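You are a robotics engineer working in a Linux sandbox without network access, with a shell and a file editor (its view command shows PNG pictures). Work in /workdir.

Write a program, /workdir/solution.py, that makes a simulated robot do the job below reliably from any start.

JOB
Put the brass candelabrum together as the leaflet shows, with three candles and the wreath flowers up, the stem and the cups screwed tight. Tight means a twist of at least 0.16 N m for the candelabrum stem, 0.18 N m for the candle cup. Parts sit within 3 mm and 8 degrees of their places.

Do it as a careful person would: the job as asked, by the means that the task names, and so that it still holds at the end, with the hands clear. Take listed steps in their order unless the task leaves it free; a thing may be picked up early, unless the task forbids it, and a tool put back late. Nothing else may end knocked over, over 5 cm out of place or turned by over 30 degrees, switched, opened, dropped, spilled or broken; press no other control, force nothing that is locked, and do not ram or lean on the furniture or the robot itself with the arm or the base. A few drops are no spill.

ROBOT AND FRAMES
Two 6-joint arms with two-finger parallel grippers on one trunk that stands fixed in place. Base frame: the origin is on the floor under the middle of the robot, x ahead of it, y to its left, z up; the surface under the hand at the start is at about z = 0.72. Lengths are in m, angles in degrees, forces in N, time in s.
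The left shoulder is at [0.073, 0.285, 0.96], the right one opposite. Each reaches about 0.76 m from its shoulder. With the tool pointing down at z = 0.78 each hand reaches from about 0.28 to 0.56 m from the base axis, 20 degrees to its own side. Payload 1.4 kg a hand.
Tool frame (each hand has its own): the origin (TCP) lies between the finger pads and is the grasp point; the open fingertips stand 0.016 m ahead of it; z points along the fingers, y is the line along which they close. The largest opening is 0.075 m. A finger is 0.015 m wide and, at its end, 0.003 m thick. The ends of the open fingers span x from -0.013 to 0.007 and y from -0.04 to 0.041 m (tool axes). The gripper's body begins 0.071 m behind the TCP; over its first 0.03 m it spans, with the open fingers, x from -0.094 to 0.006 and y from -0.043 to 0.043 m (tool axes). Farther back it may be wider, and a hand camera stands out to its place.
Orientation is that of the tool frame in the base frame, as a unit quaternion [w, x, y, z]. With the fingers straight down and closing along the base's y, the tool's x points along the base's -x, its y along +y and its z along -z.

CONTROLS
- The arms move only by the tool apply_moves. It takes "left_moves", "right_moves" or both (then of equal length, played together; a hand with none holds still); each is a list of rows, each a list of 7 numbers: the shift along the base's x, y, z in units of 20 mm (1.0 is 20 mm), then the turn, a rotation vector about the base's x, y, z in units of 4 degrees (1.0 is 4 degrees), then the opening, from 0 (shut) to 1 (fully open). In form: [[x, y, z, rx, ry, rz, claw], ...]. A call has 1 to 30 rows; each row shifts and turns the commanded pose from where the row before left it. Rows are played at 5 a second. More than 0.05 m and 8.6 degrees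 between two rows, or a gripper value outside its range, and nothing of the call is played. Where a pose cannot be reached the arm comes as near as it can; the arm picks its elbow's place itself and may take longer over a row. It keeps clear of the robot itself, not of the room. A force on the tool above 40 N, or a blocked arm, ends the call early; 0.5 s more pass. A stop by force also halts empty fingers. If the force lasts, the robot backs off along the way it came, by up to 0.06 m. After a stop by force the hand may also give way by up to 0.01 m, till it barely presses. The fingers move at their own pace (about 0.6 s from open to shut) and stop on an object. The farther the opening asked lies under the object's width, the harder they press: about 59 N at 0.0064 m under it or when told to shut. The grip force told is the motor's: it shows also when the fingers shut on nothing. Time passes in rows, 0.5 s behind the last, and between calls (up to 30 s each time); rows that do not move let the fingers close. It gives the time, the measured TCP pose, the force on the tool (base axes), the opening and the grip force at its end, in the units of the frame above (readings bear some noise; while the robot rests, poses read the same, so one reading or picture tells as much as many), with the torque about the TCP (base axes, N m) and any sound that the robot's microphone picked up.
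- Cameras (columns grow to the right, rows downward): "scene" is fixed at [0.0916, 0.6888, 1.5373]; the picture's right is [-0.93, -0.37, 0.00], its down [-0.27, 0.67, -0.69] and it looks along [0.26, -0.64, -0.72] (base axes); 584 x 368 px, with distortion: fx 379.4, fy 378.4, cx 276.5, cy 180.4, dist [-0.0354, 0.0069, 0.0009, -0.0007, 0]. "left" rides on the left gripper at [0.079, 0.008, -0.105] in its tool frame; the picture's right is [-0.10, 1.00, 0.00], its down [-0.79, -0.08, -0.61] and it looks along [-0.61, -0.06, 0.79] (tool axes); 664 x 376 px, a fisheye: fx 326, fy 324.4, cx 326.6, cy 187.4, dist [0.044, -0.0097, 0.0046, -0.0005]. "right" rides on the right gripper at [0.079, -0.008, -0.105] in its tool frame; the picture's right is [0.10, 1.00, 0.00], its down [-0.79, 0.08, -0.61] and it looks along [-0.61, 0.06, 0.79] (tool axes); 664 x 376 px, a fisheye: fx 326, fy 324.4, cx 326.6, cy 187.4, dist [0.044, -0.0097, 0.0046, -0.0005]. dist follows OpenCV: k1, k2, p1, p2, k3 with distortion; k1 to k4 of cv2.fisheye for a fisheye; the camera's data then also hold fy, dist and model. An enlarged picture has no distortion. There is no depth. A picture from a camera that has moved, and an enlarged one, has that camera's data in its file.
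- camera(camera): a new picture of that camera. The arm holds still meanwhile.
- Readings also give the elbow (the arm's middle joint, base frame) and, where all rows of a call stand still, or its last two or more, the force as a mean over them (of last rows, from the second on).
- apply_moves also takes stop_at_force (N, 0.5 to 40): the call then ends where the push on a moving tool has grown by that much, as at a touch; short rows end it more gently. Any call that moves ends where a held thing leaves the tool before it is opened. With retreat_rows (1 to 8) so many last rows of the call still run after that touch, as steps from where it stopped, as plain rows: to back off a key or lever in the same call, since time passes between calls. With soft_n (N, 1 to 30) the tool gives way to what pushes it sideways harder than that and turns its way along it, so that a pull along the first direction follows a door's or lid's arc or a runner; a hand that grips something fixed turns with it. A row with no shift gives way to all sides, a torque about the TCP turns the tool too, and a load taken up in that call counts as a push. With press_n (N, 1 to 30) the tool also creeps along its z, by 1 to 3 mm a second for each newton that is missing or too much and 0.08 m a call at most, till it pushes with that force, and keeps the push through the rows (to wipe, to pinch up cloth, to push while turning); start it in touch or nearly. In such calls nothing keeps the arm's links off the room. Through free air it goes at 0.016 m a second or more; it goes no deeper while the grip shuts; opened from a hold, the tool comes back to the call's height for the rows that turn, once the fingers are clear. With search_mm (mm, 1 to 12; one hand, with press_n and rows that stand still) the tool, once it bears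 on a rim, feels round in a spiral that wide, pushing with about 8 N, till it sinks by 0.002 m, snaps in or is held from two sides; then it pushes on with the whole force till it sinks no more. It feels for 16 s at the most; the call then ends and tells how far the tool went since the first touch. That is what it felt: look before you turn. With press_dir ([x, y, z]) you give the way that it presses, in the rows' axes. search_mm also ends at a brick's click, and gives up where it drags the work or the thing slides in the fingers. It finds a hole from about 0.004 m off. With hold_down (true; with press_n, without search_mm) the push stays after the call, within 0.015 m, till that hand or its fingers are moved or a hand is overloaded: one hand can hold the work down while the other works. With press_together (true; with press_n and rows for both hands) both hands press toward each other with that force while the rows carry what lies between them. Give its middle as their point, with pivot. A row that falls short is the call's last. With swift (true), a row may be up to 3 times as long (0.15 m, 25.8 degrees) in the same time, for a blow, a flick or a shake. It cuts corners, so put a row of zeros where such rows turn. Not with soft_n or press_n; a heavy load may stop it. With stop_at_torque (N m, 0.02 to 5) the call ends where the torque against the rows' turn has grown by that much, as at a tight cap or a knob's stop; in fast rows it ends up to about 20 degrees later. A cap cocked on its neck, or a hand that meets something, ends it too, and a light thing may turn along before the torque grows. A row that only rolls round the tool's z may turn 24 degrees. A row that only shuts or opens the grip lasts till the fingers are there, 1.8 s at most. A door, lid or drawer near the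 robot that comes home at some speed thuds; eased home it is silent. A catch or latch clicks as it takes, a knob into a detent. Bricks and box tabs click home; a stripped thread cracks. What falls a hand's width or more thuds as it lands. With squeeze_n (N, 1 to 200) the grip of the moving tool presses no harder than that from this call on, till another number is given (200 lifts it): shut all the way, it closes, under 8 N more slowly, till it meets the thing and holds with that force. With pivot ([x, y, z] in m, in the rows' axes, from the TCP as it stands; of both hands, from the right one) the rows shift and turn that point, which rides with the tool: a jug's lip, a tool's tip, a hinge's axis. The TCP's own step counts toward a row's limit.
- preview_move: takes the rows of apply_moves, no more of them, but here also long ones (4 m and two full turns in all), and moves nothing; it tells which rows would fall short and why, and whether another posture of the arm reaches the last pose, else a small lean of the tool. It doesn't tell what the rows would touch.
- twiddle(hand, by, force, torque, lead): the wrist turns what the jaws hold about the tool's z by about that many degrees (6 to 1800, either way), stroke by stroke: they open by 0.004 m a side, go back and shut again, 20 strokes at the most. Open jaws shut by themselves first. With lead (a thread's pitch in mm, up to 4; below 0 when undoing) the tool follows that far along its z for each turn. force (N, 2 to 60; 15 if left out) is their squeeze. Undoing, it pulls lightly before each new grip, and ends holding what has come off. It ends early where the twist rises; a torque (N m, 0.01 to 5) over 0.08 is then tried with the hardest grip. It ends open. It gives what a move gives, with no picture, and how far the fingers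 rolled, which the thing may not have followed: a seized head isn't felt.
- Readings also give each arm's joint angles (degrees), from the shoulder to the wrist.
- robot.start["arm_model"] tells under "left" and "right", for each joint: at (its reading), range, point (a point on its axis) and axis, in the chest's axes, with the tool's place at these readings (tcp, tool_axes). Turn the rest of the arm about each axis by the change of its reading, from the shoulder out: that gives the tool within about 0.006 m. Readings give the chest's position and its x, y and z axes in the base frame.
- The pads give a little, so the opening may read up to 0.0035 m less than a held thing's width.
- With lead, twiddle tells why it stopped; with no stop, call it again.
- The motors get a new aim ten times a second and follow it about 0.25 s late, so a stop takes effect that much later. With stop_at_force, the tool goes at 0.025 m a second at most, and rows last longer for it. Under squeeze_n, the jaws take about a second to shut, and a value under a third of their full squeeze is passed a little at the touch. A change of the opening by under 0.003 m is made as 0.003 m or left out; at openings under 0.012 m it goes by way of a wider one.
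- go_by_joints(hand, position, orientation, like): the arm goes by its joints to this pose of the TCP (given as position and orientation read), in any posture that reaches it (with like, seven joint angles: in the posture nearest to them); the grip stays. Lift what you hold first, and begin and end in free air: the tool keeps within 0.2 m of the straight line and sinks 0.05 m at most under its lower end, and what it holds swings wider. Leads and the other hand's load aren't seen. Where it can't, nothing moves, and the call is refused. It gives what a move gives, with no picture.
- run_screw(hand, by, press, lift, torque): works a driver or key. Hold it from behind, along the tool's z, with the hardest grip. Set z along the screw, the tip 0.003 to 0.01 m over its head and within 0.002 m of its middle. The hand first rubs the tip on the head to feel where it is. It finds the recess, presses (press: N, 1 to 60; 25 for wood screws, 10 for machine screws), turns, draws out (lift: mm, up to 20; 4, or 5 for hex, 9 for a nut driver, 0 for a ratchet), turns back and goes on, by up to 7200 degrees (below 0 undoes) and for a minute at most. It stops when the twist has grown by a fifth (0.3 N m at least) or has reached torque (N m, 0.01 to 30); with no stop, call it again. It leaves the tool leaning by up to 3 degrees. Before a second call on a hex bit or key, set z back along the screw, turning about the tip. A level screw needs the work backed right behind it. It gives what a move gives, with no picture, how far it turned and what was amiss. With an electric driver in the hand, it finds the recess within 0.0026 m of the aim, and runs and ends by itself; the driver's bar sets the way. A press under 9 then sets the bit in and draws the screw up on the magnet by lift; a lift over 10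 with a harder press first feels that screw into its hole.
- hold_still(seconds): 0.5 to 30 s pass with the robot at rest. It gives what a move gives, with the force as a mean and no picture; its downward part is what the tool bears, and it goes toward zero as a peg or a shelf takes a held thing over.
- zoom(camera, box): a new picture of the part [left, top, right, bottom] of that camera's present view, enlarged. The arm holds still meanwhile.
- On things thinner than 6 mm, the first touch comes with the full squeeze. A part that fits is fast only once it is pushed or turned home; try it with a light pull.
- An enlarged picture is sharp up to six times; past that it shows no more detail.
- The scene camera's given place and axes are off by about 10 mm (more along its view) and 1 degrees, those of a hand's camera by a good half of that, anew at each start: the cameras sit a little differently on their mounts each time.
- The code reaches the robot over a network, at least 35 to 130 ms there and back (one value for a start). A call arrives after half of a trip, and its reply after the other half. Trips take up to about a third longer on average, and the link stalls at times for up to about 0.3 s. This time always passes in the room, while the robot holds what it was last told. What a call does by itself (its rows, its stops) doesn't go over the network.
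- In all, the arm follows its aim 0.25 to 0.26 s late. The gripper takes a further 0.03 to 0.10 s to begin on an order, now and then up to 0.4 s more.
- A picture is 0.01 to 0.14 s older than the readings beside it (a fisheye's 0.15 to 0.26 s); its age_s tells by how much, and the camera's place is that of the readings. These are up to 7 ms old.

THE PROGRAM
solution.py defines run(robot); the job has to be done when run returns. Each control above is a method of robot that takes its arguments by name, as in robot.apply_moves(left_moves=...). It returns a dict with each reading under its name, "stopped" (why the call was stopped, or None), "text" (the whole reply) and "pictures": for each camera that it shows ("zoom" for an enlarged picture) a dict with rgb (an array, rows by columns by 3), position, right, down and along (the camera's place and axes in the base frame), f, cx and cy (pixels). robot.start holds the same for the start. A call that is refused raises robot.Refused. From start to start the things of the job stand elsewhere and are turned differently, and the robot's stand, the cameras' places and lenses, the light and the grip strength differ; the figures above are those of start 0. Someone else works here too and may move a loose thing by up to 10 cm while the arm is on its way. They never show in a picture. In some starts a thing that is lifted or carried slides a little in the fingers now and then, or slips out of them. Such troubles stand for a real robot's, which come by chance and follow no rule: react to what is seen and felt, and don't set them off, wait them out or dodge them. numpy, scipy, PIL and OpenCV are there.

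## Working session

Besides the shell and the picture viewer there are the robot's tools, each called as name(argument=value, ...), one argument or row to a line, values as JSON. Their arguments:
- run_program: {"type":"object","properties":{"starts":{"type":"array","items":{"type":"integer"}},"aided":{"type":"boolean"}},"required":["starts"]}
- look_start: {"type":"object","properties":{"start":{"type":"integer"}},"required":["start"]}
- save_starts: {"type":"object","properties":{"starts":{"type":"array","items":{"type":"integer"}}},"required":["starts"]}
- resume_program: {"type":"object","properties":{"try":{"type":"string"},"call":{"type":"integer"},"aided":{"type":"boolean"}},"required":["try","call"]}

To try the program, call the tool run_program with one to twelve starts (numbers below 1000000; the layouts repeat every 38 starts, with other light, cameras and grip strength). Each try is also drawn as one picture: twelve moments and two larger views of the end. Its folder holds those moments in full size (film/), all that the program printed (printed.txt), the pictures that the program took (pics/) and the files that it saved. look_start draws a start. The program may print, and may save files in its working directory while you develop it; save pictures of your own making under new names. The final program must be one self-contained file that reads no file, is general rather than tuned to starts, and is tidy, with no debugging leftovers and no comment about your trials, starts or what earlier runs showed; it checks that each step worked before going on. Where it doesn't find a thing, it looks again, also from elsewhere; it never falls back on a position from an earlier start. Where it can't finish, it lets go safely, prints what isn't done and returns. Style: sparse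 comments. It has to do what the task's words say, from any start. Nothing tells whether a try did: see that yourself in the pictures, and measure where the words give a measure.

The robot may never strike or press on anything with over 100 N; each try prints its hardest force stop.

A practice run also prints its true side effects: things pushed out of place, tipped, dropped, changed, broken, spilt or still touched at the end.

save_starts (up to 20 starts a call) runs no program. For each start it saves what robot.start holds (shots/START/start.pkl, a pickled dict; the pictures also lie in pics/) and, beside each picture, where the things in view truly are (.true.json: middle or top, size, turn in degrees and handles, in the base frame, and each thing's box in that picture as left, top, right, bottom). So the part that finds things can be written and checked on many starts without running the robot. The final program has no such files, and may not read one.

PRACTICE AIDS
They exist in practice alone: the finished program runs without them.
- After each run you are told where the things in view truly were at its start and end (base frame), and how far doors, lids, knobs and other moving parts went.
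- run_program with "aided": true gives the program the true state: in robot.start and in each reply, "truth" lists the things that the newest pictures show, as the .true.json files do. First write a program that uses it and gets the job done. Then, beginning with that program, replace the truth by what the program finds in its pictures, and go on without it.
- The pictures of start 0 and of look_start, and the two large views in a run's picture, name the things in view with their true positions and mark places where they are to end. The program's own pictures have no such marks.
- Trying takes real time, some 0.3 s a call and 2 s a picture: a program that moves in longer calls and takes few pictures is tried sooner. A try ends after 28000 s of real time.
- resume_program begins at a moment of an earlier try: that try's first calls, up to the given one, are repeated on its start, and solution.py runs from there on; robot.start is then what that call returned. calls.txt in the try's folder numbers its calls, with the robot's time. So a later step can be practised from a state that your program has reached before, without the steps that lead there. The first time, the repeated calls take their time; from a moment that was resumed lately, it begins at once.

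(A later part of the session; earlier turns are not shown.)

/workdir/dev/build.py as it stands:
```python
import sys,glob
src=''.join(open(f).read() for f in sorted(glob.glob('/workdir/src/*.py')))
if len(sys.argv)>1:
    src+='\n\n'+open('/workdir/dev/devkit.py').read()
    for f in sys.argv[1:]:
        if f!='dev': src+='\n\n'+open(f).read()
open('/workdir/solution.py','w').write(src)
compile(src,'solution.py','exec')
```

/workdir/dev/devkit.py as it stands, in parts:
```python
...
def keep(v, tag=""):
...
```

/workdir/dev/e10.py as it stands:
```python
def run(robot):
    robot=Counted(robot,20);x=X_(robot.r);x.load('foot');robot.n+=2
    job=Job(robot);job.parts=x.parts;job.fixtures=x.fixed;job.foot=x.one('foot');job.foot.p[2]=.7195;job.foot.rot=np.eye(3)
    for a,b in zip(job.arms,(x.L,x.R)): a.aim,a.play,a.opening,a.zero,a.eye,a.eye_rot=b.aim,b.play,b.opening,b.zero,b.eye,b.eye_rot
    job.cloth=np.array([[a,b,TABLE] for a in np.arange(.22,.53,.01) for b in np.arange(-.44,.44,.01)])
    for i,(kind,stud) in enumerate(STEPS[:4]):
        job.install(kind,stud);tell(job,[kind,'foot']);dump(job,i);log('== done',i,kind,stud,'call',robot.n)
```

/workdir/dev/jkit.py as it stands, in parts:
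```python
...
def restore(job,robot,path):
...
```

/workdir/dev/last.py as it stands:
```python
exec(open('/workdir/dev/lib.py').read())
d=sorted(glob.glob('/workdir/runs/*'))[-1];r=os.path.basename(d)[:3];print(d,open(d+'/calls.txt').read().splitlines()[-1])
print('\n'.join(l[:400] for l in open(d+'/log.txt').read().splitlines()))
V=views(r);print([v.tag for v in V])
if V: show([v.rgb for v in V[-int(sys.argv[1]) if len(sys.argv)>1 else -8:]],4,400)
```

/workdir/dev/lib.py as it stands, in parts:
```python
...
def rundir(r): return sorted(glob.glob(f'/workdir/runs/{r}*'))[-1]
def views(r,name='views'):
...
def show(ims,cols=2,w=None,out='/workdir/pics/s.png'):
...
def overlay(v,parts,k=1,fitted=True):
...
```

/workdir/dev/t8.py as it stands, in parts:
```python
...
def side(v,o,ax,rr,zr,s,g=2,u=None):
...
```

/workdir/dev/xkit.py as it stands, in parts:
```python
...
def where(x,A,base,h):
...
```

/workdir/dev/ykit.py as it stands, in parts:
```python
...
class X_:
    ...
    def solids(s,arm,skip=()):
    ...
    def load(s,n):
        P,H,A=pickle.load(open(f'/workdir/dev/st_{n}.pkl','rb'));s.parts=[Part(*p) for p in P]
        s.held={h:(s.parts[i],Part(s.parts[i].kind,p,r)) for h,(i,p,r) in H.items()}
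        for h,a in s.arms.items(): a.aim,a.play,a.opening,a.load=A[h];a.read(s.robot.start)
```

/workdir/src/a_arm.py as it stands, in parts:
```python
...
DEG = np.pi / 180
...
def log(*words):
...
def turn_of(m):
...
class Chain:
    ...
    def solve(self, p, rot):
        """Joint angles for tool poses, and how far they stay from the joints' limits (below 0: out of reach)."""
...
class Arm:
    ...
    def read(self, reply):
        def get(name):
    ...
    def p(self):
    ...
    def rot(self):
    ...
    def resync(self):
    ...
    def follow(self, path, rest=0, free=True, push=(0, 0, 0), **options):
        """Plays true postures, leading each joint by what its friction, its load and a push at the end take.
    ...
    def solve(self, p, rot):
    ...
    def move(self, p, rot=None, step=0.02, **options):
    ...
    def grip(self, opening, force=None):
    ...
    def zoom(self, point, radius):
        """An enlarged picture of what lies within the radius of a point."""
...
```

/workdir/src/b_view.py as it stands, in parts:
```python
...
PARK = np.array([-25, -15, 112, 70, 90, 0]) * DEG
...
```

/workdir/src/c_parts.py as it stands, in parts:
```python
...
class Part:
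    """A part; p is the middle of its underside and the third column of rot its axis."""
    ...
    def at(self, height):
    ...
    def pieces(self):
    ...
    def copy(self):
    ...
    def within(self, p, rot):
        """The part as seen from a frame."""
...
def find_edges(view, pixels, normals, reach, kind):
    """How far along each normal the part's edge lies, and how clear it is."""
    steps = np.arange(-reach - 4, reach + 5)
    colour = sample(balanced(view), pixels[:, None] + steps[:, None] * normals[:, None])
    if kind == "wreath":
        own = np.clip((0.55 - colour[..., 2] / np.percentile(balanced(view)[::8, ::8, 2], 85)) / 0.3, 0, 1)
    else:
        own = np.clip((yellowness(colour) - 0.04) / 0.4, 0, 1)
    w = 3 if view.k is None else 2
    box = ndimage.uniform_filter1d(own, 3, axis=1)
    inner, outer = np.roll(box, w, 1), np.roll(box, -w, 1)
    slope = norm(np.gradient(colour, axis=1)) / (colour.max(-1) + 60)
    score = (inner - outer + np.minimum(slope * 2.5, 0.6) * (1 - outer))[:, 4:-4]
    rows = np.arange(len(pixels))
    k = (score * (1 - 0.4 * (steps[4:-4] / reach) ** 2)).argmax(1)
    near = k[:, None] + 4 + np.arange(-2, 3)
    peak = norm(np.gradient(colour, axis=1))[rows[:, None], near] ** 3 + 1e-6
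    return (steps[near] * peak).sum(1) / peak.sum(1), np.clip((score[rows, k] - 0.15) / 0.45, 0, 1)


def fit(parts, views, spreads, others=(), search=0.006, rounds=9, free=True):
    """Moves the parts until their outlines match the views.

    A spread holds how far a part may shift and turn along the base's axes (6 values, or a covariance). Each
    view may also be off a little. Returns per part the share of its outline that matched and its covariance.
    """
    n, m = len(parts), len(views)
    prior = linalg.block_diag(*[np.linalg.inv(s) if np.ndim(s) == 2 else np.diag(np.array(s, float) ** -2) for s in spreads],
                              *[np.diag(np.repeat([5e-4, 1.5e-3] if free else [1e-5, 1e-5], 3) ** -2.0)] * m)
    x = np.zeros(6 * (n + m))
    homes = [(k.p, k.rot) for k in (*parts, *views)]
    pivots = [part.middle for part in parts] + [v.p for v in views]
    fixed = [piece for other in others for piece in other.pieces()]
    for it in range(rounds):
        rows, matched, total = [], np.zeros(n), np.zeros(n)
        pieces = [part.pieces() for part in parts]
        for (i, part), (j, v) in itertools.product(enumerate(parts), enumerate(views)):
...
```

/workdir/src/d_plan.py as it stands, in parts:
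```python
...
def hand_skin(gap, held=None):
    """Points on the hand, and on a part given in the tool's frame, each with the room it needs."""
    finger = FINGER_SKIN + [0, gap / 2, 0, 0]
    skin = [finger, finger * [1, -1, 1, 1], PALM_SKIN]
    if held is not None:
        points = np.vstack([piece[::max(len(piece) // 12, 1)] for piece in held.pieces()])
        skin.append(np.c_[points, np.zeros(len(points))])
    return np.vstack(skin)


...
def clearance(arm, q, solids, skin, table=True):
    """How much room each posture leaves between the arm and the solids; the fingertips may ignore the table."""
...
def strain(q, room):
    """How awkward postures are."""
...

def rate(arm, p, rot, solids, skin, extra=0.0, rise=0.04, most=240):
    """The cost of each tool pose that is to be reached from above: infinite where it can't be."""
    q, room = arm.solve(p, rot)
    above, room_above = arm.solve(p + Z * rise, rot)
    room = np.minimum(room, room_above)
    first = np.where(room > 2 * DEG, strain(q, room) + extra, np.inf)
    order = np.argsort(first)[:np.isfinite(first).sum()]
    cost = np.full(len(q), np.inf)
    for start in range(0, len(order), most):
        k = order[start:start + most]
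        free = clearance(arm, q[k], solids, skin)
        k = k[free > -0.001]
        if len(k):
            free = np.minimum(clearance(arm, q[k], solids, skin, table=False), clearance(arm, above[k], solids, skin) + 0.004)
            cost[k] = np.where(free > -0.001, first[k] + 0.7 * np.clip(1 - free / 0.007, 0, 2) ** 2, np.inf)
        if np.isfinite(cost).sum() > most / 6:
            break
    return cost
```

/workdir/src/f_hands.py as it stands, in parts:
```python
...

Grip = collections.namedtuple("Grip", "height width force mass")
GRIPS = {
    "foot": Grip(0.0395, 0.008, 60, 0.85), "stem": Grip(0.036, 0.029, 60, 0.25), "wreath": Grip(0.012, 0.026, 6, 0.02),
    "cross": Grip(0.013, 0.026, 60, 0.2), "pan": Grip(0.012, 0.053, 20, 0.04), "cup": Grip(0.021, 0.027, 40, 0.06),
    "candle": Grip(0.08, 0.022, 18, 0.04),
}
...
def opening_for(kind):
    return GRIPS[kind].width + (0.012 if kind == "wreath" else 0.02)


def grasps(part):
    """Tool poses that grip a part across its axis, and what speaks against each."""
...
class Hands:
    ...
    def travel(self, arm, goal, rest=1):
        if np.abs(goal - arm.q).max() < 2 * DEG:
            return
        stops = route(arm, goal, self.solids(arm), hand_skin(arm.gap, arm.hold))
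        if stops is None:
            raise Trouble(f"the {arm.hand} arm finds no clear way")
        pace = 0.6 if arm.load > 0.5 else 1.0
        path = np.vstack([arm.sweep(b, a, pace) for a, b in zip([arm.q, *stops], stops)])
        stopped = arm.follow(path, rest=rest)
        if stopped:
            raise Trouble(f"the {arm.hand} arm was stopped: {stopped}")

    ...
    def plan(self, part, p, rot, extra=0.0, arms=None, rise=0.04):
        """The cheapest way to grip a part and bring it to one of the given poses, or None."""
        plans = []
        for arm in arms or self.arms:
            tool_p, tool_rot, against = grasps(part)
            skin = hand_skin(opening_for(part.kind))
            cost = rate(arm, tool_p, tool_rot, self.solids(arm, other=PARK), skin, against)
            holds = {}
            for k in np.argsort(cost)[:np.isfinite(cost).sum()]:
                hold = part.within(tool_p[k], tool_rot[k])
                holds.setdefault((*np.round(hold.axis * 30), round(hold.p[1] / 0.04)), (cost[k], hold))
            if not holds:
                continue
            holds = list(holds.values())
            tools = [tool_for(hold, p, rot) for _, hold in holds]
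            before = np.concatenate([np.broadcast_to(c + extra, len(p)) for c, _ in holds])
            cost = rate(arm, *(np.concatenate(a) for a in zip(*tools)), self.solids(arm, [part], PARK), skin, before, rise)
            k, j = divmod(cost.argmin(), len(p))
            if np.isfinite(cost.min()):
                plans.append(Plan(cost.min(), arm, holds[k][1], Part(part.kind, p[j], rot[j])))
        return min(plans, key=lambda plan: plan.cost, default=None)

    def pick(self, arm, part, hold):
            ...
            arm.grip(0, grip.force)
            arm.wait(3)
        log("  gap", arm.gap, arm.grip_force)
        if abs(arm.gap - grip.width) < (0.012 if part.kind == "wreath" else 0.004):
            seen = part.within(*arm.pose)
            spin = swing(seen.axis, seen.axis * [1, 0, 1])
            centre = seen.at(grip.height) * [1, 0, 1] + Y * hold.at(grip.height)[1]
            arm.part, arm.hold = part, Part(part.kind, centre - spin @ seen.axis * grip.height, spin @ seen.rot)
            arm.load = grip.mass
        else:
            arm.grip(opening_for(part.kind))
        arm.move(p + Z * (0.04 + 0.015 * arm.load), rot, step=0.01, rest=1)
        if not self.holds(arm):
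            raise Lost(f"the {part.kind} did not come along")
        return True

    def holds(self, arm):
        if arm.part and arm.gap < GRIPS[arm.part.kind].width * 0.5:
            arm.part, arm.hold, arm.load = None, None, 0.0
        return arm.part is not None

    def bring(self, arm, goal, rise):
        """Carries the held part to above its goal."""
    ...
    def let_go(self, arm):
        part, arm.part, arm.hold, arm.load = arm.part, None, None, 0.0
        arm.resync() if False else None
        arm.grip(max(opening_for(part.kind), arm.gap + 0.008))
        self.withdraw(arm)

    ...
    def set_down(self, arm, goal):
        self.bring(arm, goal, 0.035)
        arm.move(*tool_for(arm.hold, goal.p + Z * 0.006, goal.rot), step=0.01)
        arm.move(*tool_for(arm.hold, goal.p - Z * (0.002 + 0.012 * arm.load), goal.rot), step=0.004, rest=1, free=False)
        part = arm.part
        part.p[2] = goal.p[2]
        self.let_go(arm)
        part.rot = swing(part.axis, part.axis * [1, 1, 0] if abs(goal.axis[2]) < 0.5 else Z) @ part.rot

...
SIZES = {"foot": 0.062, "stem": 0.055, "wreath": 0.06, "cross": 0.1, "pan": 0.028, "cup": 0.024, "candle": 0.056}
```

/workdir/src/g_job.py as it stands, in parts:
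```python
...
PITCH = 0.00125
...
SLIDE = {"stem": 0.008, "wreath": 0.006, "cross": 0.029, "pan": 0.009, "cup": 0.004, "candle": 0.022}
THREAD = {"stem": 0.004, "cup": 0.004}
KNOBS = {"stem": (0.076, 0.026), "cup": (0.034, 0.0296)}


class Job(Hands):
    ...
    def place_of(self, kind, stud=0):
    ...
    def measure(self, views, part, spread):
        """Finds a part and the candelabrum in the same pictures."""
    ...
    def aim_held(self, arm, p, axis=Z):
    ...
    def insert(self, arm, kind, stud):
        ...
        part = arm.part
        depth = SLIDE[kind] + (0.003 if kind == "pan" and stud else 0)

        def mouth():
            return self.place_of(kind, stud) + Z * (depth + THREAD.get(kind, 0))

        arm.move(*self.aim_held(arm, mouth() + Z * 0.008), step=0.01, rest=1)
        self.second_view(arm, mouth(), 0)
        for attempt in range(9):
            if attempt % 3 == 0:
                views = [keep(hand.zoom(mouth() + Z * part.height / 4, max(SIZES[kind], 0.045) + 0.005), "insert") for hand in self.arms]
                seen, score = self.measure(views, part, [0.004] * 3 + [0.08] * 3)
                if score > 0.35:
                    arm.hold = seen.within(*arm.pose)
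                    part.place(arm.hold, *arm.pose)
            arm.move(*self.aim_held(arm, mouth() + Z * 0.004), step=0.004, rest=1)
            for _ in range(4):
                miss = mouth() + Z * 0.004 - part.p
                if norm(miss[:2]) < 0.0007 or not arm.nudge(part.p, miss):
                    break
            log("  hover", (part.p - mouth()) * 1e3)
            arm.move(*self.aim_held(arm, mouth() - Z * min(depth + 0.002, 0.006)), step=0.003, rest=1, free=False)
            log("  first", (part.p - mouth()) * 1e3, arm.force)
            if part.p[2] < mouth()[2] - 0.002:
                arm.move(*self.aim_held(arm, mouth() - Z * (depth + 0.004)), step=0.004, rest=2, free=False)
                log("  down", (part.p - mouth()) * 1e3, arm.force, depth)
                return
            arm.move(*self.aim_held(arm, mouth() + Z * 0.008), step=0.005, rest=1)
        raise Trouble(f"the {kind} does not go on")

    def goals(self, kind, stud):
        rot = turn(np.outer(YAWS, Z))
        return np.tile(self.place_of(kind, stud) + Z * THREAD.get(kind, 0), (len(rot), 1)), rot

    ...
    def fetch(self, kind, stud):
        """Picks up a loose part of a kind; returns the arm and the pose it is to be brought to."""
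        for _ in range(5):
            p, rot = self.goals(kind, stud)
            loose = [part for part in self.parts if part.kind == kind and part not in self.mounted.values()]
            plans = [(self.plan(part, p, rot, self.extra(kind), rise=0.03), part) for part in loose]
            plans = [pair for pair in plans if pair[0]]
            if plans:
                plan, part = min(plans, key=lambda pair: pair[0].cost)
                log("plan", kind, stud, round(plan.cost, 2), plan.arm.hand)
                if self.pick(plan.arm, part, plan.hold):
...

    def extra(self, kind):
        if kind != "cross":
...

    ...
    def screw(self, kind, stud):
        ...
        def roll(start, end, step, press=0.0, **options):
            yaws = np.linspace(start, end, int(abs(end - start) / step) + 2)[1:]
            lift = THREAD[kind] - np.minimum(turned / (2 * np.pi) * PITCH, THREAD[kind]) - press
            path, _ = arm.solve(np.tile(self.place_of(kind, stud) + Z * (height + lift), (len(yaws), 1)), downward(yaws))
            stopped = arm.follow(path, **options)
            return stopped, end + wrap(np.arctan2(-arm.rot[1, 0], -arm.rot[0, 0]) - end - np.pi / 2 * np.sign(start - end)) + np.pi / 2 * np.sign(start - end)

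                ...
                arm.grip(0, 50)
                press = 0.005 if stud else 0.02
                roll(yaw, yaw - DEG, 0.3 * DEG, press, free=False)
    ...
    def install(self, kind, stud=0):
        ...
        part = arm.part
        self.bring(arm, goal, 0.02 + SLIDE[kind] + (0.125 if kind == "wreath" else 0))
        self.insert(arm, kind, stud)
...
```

```bash
cd /workdir && python3 - <<'E'
s=open('src/f_hands.py').read()
s=s.replace('"height width force mass"','"height width force"')
for a,b in[(', 60, 0.85)',', 60)'),(', 60, 0.25)',', 60)'),(', 6, 0.02)',', 6)'),(', 60, 0.2)',', 60)'),(', 20, 0.04)',', 20)'),(', 40, 0.06)',', 40)'),(', 18, 0.04)',', 18)')]: s=s.replace(a,b)
s=s.replace('pace = 0.6 if arm.load > 0.5 else 1.0','pace = 0.6 if arm.part and arm.part.kind == "foot" else 1.0')
s=s.replace('            arm.load = grip.mass\n','')
s=s.replace('arm.move(p + Z * (0.04 + 0.015 * arm.load), rot, step=0.01, rest=1)','arm.move(p + Z * 0.04, rot, step=0.01, rest=1)')
s=s.replace('arm.part, arm.hold, arm.load = None, None, 0.0','arm.part = arm.hold = None')
s=s.replace('''        part, arm.part, arm.hold, arm.load = arm.part, None, None, 0.0
        arm.resync() if False else None
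''','''        part, arm.part, arm.hold = arm.part, None, None
        arm.follow(arm.q, free=False)
''')
s=s.replace('goal.p - Z * (0.002 + 0.012 * arm.load)','goal.p - Z * 0.002')
open('src/f_hands.py','w').write(s)
s=open('src/g_job.py').read()
a=s.index('            arm.move(*self.aim_held(arm, mouth() + Z * 0.004), step=0.004, rest=1)');b=s.index('            arm.move(*self.aim_held(arm, mouth() + Z * 0.008), step=0.005, rest=1)')
s=s[:a]+'''            arm.move(*self.aim_held(arm, mouth() + Z * 0.003), step=0.0015, rest=1)
            log("  hover", (part.p - mouth()) * 1e3)
            arm.move(*self.aim_held(arm, mouth() - Z * min(depth + 0.002, 0.007)), step=0.001, rest=1, free=False)
            log("  first", (part.p - mouth()) * 1e3, arm.force)
            if part.p[2] < mouth()[2] - 0.003:
                arm.move(*self.aim_held(arm, mouth() - Z * depth), step=0.002, rest=2, free=False, push=-2 * Z)
                log("  down", (part.p - mouth()) * 1e3, arm.force, depth)
                seen, score = self.measure([keep(hand.zoom(mouth() + Z * part.height / 4, max(SIZES[kind], 0.045) + 0.005), "down") for hand in self.arms], part, [0.004] * 3 + [0.08] * 3)
                log("  seen down", (seen.p - mouth()) * 1e3)
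                return
'''+s[b:]
s=s.replace('''            lift = THREAD[kind] - np.minimum(turned / (2 * np.pi) * PITCH, THREAD[kind]) - press
''','''            lift = THREAD[kind] - np.minimum(turned / (2 * np.pi) * PITCH, THREAD[kind])
''').replace('stopped = arm.follow(path, **options)','stopped = arm.follow(path, push=-press * Z, **options)').replace('press = 0.005 if stud else 0.02','press = 2 if stud else 14')
open('src/g_job.py','w').write(s)
s=open('dev/ykit.py').read()
s=s.replace("a.aim,a.play,a.opening,a.load=A[h]","a.aim,a.play,a.opening,_=A[h]")
open('dev/ykit.py','w').write(s)
E
cat >> dev/jkit.py <<'E'
def run(robot):
    import traceback
    try: main(robot)
    except Exception: log(traceback.format_exc()[-900:])
E
sed -i 's/^def run(robot)/def main(robot)/' dev/e10.py; python3 dev/build.py dev/ykit.py dev/jkit.py dev/e10.py
cat > /tmp/a.py <<'E'
exec(open('/workdir/dev/lib.py').read())
d=pickle.load(open(rundir('028')+'/state_0.pkl','rb'))
class R:
    start=pickle.load(open('/workdir/shots/1/start.pkl','rb'))
exec(open('/workdir/dev/jkit.py').read())
job=Job(R);restore(job,R,rundir('028')+'/state_0.pkl')
w=[p for p in job.parts if p.kind=='wreath'][0];print(w.p)
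tp,tr,ag=grasps(w);print(len(tp),np.isfinite(ag).sum())
for arm in job.arms:
    c=rate(arm,tp,tr,job.solids(arm,other=PARK),hand_skin(opening_for('wreath')),ag);print(np.isfinite(c).sum())
    q,room=arm.solve(tp,tr);k=room>0;print(clearance(arm,q[k],job.solids(arm,other=PARK),hand_skin(opening_for('wreath'))).max())
E
python3 /tmp/a.py
```

```text
[0.4042 0.1142 0.7195]
936 936
70
-0.0004999999992989492
67
-0.0004999999994540474
```

```bash
cd /workdir && cat > /tmp/a.py <<'E'
exec(open('/workdir/dev/lib.py').read())
V=views('010');print([v.tag for v in V])
V=[v for v in V if v.tag in('wreath','arm','hub','pan','candle')]
show([v.rgb for v in V],3,500)
E
python3 /tmp/a.py
```

```text
['other', 'other', 'stem', 'foot', 'foot', 'arm', 'arm', 'hub', 'wreath', 'cup', 'cup', 'cup', 'pan', 'candle']
```

View /workdir/pics/s.png

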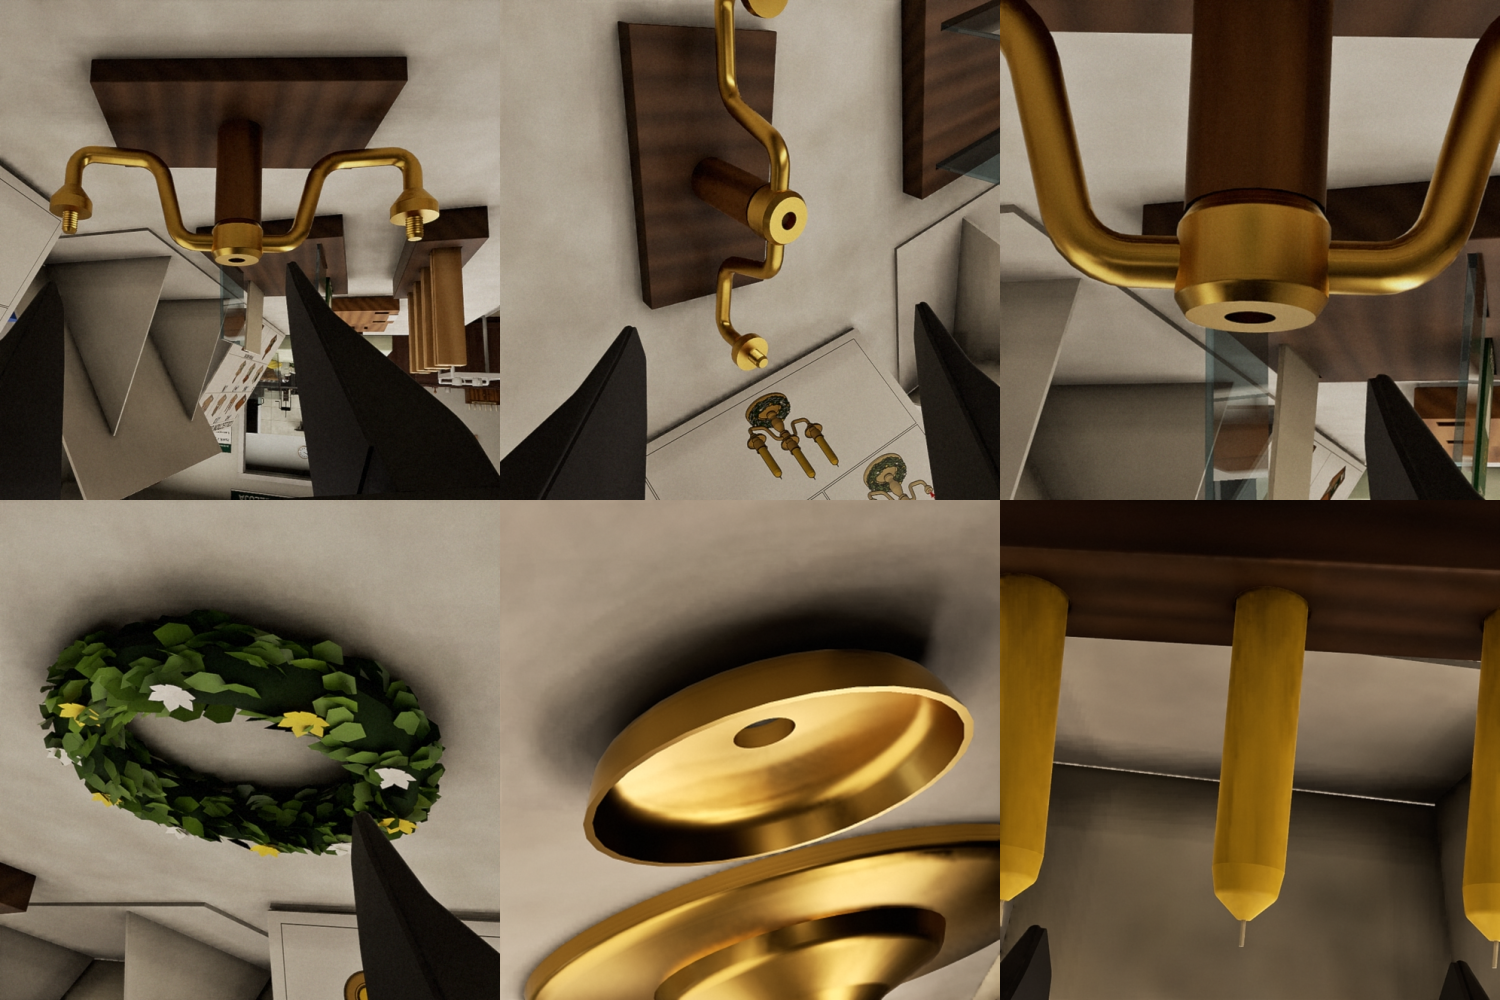

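```bash
cd /workdir && python3 - <<'E'
s=open('src/d_plan.py').read()
s=s.replace('''        points = np.vstack([piece[::max(len(piece) // 12, 1)] for piece in held.pieces()])
''','''        points = np.vstack([np.linspace(*np.split(piece, 2), 9).reshape(-1, 3) for piece in held.pieces()])
        points = points[np.unique(np.round(points / 0.012), axis=0, return_index=True)[1]]
''')
a=s.index('def rate(')
s=s[:a]+'''def rate(arm, p, rot, solids, skin, extra=0.0, rise=0.04, most=240):
    """The cost of each tool pose that is to be reached from above: infinite where it can't be."""
    q, room = arm.solve(p + np.linspace(0, rise, int(rise / 0.045) + 2)[:, None, None] * Z, rot)
    room = room.min(0)
    first = np.where(room > 2 * DEG, strain(q[0], room) + extra, np.inf)
    order = np.argsort(first)[:np.isfinite(first).sum()]
    cost = np.full(len(p), np.inf)
    for start in range(0, len(order), most):
        k = order[start:start + most]
        k = k[clearance(arm, q[0, k], solids, skin) > -0.001]
        if len(k):
            free = np.minimum(clearance(arm, q[0, k], solids, skin, table=False), clearance(arm, q[1:, k], solids, skin).min(0))
            cost[k] = np.where(free > -0.001, first[k] + 0.7 * np.clip(1 - free / 0.007, 0, 2) ** 2, np.inf)
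        if np.isfinite(cost).sum() > most / 6:
            break
    return cost
'''
open('src/d_plan.py','w').write(s)
s=open('src/f_hands.py').read()
s=s.replace('"wreath": Grip(0.012, 0.026, 6)','"wreath": Grip(0.018, 0.022, 6)')
s=s.replace('''    return GRIPS[kind].width + (0.012 if kind == "wreath" else 0.02)
''','''    return GRIPS[kind].width + 0.02


def release_for(kind):
    return GRIPS[kind].width + (0.008 if kind == "wreath" else 0.012)
''')
s=s.replace("self.solids(arm, [part], PARK), skin, before, rise)","self.solids(arm, [part], PARK), hand_skin(release_for(part.kind)), before, rise)")
s=s.replace("arm.grip(max(opening_for(part.kind), arm.gap + 0.008))","arm.grip(max(release_for(part.kind), arm.gap + 0.008))")
open('src/f_hands.py','w').write(s)
s=open('src/g_job.py').read()
s=s.replace('''THREAD = {"stem": 0.004, "cup": 0.004}
''','''THREAD = {"stem": 0.004, "cup": 0.004}
SHORT = {**THREAD, "wreath": 0.005}
''')
s=s.replace('''return self.place_of(kind, stud) + Z * (depth + THREAD.get(kind, 0))''','''return self.place_of(kind, stud) + Z * (depth + SHORT.get(kind, 0))''')
s=s.replace('''self.place_of(kind, stud) + Z * THREAD.get(kind, 0), (len(rot), 1))''','''self.place_of(kind, stud) + Z * SHORT.get(kind, 0), (len(rot), 1))''')
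s=s.replace('self.extra(kind), rise=0.03)','self.extra(kind), rise=self.rise(kind))')
s=s.replace('self.bring(arm, goal, 0.02 + SLIDE[kind] + (0.125 if kind == "wreath" else 0))','self.bring(arm, goal, self.rise(kind))')
s=s.replace('''    def extra(self, kind):''','''    def rise(self, kind):
        return 0.135 if kind == "wreath" else 0.02 + SLIDE[kind]

    def extra(self, kind):''')
s=s.replace('''        for attempt in range(9):
''','''        if kind == "wreath":
            seen, score = self.measure([keep(hand.zoom(mouth(), 0.075), "insert") for hand in self.arms], part, [0.004] * 3 + [0.08] * 3)
            arm.hold = seen.within(*arm.pose)
            arm.move(*self.aim_held(arm, mouth() - Z * depth), step=0.002, rest=1, free=False)
            log("  down", (part.p - mouth()) * 1e3, arm.force, depth)
            return
        for attempt in range(9):
''')
open('src/g_job.py','w').write(s)
E
python3 dev/build.py dev/ykit.py dev/jkit.py dev/e10.py
```

```text
(no output)
```

resume_program(
  try="013_start1",
  call=20,
  aided=true,
)

```text
start 1: the program ran to its end; ended at 276 s after 97 calls; force stops 0; side effects: none; picture: runs/039_start1/film.png
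truly, at the start (base frame, m): candelabrum foot middle [0.232, 0.021, 0.738], turned 5.0 degrees; box wreath middle [0.407, 0.115, 0.73], turned -168.0 degrees; cross arm middle [0.447, 0.319, 0.771], turned -17.0 degrees; drip pan middle [0.406, -0.298, 0.726], turned -157.0 degrees; table candle middle [0.498, -0.189, 0.783], turned -82.0 degrees; drip pan middle [0.236, -0.103, 0.726], turned 114.0 degrees; table candle middle [0.508, -0.263, 0.783], turned -82.0 degrees; drip pan middle [0.241, -0.301, 0.726], turned -116.0 degrees; table candle middle [0.519, -0.337, 0.783], turned -82.0 degrees; candelabrum stem middle [0.278, 0.26, 0.734], turned 150.0 degrees; candle cup middle [0.226, -0.218, 0.734], turned -113.0 degrees; candle cup middle [0.232, -0.409, 0.734], turned 61.0 degrees; candle cup middle [0.456, -0.412, 0.734], turned -166.0 degrees; drip pan board middle [0.31, -0.295, 0.731], turned -90.0 degrees; candle block middle [0.508, -0.263, 0.733], turned -82.0 degrees; rattle leaflet middle [0.671, -0.26, 0.853], turned 90.0 degrees
truly, at the end (base frame, m): candelabrum foot middle [0.326, -0.018, 0.738], turned 4.0 degrees; box wreath middle [0.407, 0.115, 0.73], turned -168.0 degrees; cross arm middle [0.447, 0.319, 0.771], turned -17.0 degrees; drip pan middle [0.406, -0.298, 0.726], turned -157.0 degrees; table candle middle [0.498, -0.189, 0.783], turned -82.0 degrees; drip pan middle [0.236, -0.103, 0.726], turned 114.0 degrees; table candle middle [0.508, -0.263, 0.783], turned -82.0 degrees; drip pan middle [0.241, -0.301, 0.726], turned -116.0 degrees; table candle middle [0.519, -0.337, 0.783], turned -82.0 degrees; candelabrum stem middle [0.326, -0.018, 0.796], turned -34.0 degrees; candle cup middle [0.226, -0.218, 0.734], turned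 -113.0 degrees; candle cup middle [0.232, -0.409, 0.734], turned 61.0 degrees; candle cup middle [0.456, -0.412, 0.734], turned -166.0 degrees; grooved post middle [0.32, 0.52, 0.784], turned 0.0 degrees; grooved post middle [0.32, 0.58, 0.784], turned 90.0 degrees; drip pan board middle [0.31, -0.295, 0.731], turned -90.0 degrees
```

```bash
cd /workdir; python3 dev/last.py 16
```

```text
/workdir/runs/039_start1 117 276.2 s camera
restage stem 1.31 left [0.3051 0.2555 0.7345] [-0.4826 -0.8758  0.    ]
  refine stem 0.84 [-0.4241 -0.4741 -0.4368]
pick stem left [-1.0138  0.5854  1.0148] tilt 110.0 [-0.0345 -0.     -0.0105]
  gap 0.0282 59.7
plan stem 0 0.59 right
  refine stem 0.82 [-2.3232  3.4802  0.2102]
pick stem right [ 0.9664 -1.2539 -0.2022] tilt 45.0 [-0.0239  0.      0.0271]
  gap 0.0282 60.2
  measure stem 0.86 0.97 [-0.6634 -2.6622 -0.9494] [ 1.7 -0.9  0.7] base [ 1.2779  1.3758 -1.0427] [-0.5  1.   0. ]
  hover [-3.4414 -1.4362  2.7504]
  first [-1.6529 -0.518  -0.9152] [-2.8 -1.9  2.1]
  hover [0.8053 0.2207 0.8265]
  first [ 1.619   1.3926 -1.399 ] [-2.3 -1.6  0.9]
  hover [0.3916 0.2972 0.6222]
  first [-0.7671 -0.007  -1.2458] [-3.9 -2.2  1.2]
  measure stem 0.81 0.99 [-0.3287 -0.0537 -0.3724] [-0.   0.1  2.2] base [ 0.4092 -0.0021  0.0376] [-0.2  0.2  0. ]
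  hover [3.0928 1.9195 1.3543]
  first [ 1.0664  1.2209 -1.5233] [-1.3 -1.1  1.1]
  hover [0.4669 0.2138 2.4773]
  first [-2.1551 -0.8062 -8.3259] [-0.8  0.5 -1.1]
  down [-2.0293 -0.7347 -9.4997] [-6.4 -3.7  1.6] 0.008
  measure stem 0.81 0.99 [1.5117 0.5647 0.5222] [-0.4  0.8 -1.8] base [-0.9663  1.3919  0.0505] [-0.2 -0.1 -0. ]
  seen down [-0.2483 -1.9863 -9.0256]
screw stem right 142.739171702224 -47.26082829777599
  stroke False 190 0.0255 [-0.03  0.04  0.11] [ 6.6  3.9 -2.3] [ 1.4384 -1.727   4.2494]
  stroke False 379 0.0255 [-0.13  0.14  0.11] [4.  4.8 0.2] [ 1.5213 -1.9266  4.2769]
  stroke False 569 0.0249 [-0.15  0.09  0.08] [4.4 3.6 0.9] [ 0.9158 -1.5462  3.2612]
  stroke False 759 0.0255 [ 0.03 -0.15  0.08] [ 1.3  2.1 -2.6] [ 1.4091 -2.0655  1.9587]
  stroke False 948 0.0255 [-0.23  0.02  0.13] [6.1 6.6 0.2] [ 1.8502 -2.1976  3.0813]
  stroke True 1064 0.0249 [-0.09 -0.08 -0.12] [-1.  -0.1  1.4] [ 1.5239 -1.0061  2.5266]
  tighten stopped in row 17 (right hand): the torque grew by the amount asked; the commanded pose is now the measured one 17 0.0246 [-0.01  0.03  0.04] [-0.5  0.5  0.2]
   TRUE candelabrum foot [0.326, -0.018, 0.738] yaw 4.0 tilt 0 [0.72, 0.756]
   TRUE candelabrum stem [0.326, -0.018, 0.796] yaw -34.0 tilt 0 [0.744, 0.848]
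== done 0 stem 0 call 117
Traceback (most recent call last):
  File "solution.py", line 1501, in run
    try: main(robot)
         ~~~~^^^^^^^
  File "solution.py", line 1511, in main
    job.install(kind,stud);tell(job,[kind,'foot']);dump(job,i);log('== done',i,kind,stud,'call',robot.n)
    ~~~~~~~~~~~^^^^^^^^^^^
  File "solution.py", line 1387, in install
    arm, goal = self.fetch(kind, stud)
                ~~~~~~~~~~^^^^^^^^^^^^
  File "solution.py", line 1310, in fetch
    raise Trouble(f"neither hand can bring a {kind} to its place")
<run_path>.Trouble: neither hand can bring a wreath to its place

['insert', 'insert', 'insert', 'insert', 'down', 'down', 'placed']
```

View /workdir/pics/s.png

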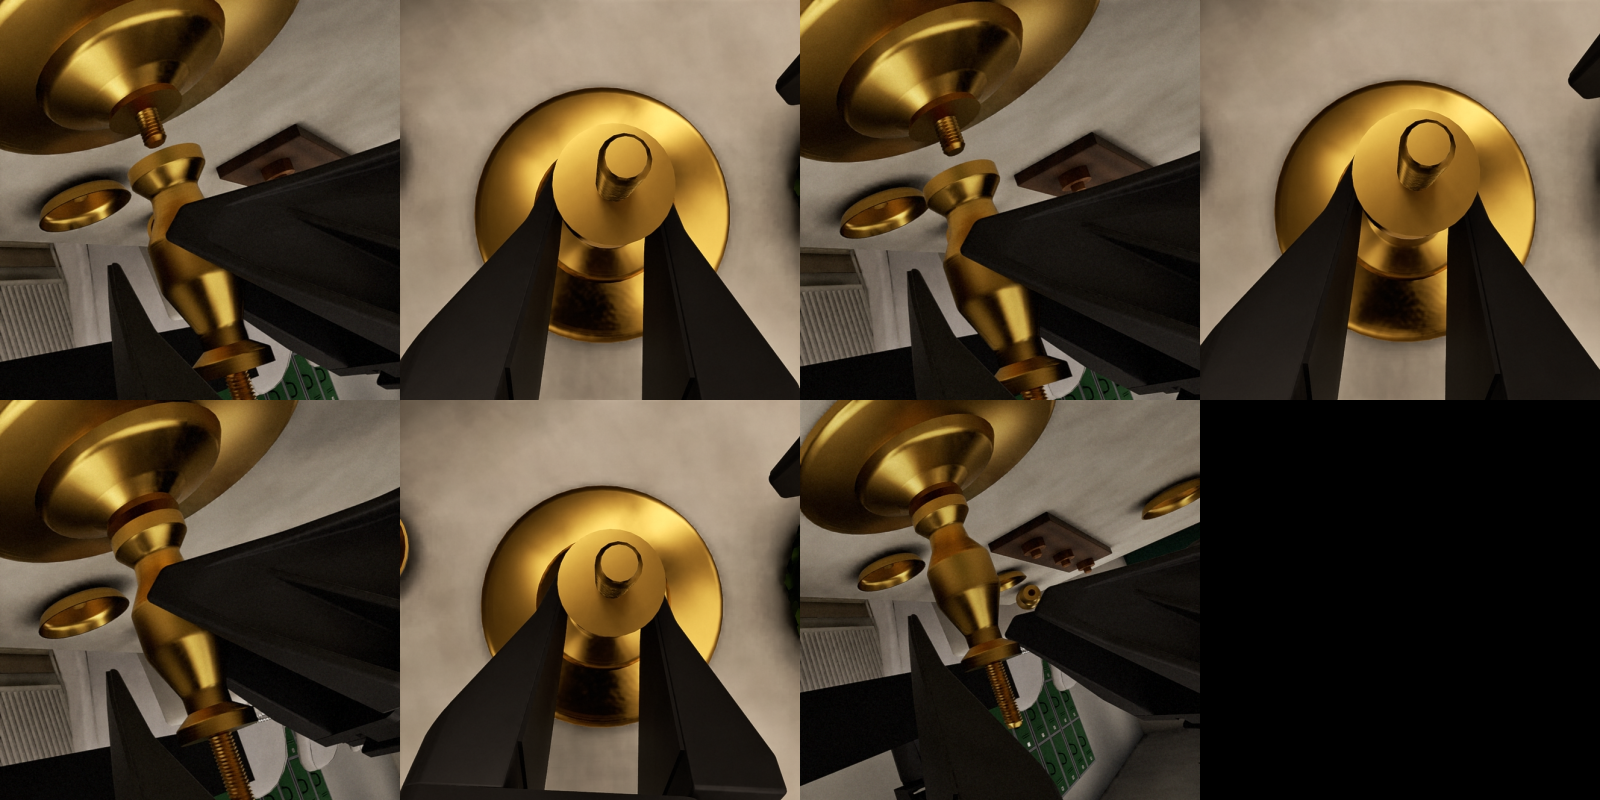

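```bash
cd /workdir && python3 - <<'E'
s=open('src/c_parts.py').read()
s=s.replace("def fit(parts, views, spreads, others=(), search=0.006, rounds=9, free=True):","def fit(parts, views, spreads, others=(), search=0.006, rounds=9, loose=None):")
s=s.replace("*[np.diag(np.repeat([5e-4, 1.5e-3] if free else [1e-5, 1e-5], 3) ** -2.0)] * m)","*[np.diag(np.repeat([k, 3 * k], 3) ** -2.0) for k in loose or [5e-4] * m])")
open('src/c_parts.py','w').write(s)
E
cat > /tmp/a.py <<'E'
exec(open('/workdir/dev/lib.py').read())
V=views('039');side,own=V[4],V[5]
foot=Part('foot',[.3255,-.0170,.7187]);stem=Part('stem',[.3255,-.017,.7187+.028])
h=stem.within(own.tcp,own.tool);print(h.p,h.axis,h.at(.036))
ims=[]
for tilt in(.005,.001,.02):
  for loose in([1e-3,1e-5],[3e-3,1e-5]):
    f,s=foot.copy(),stem.copy();s.p=s.p-own.tool[:,1]*h.at(.036)[1]
    R=linalg.block_diag(own.tool,own.tool);C=R@np.diag(np.array([3e-3,3e-4,3e-3,.012,.08,.012])**2)@R.T
    r=fit([s,f],[side,own],[C,[.004,.004,.002,tilt,tilt,1e-3]],loose=loose)
    print(tilt,loose,[round(k[0],2) for k in r],'rel',s.within(f.p,f.rot).p*1e3,'foot',f.p,f.axis/DEG,'stem',s.axis/DEG,'side',(side.fitted[0]-side.p)*1e3,turn_of(side.fitted[1]@side.rot.T)/DEG)
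    if tilt==.005 and loose[0]==1e-3: ims=[overlay(v,[s,f],1) for v in(side,own)]
show(ims,2,800)
E
python3 /tmp/a.py
```

```text
[-0.0229  0.0011  0.0251] [ 0.702  -0.0231 -0.7118] [ 0.0024  0.0003 -0.0005]
0.005 [0.001, 1e-05] [np.float64(0.83), np.float64(0.98)] rel [ 1.2338 -0.9349 26.7484] foot [ 0.3228 -0.0156  0.7184] [ 0.268   0.2886 57.2944] stem [ 0.5839 -0.3822 57.2915] side [-0.0045  0.9401 -0.0745] [ 0.1683 -0.098  -0.0383]
0.005 [0.003, 1e-05] [np.float64(0.79), np.float64(0.99)] rel [ 0.7677 -0.0498 27.3417] foot [ 0.3228 -0.0157  0.7184] [ 0.2183  0.1375 57.2952] stem [ 0.2378 -0.436  57.2936] side [-0.7577  1.6394  1.8474] [ 0.3919 -0.5252 -0.107 ]
0.001 [0.001, 1e-05] [np.float64(0.82), np.float64(0.96)] rel [ 1.6086 -0.8292 26.5741] foot [ 0.3228 -0.0157  0.7184] [ 0.0121  0.0154 57.2958] stem [ 0.5718 -0.4011 57.2915] side [ 0.1549  0.9089 -0.083 ] [ 0.2032 -0.1222 -0.0251]
0.001 [0.003, 1e-05] [np.float64(0.79), np.float64(0.98)] rel [ 0.934   0.0974 27.2874] foot [ 0.3228 -0.0157  0.7184] [ 0.0109  0.0063 57.2958] stem [ 0.1519 -0.4181 57.2941] side [-0.825   1.6267  2.0495] [ 0.4149 -0.6384 -0.1314]
0.02 [0.001, 1e-05] [np.float64(0.81), np.float64(0.99)] rel [ 0.2989 -1.1488 27.0896] foot [ 0.3231 -0.0155  0.7184] [ 0.9114  0.8454 57.2823] stem [ 0.6538 -0.3503 57.291 ] side [-0.3234  0.9619 -0.1316] [ 0.0891 -0.0058 -0.0673]
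0.02 [0.003, 1e-05] [np.float64(0.82), np.float64(0.99)] rel [ 0.1844 -0.6001 27.3326] foot [ 0.323  -0.0155  0.7184] [ 0.8354  0.5851 57.2867] stem [ 0.5164 -0.3862 57.2922] side [-0.4895  1.4908  0.8091] [ 0.2234 -0.186  -0.0962]
```

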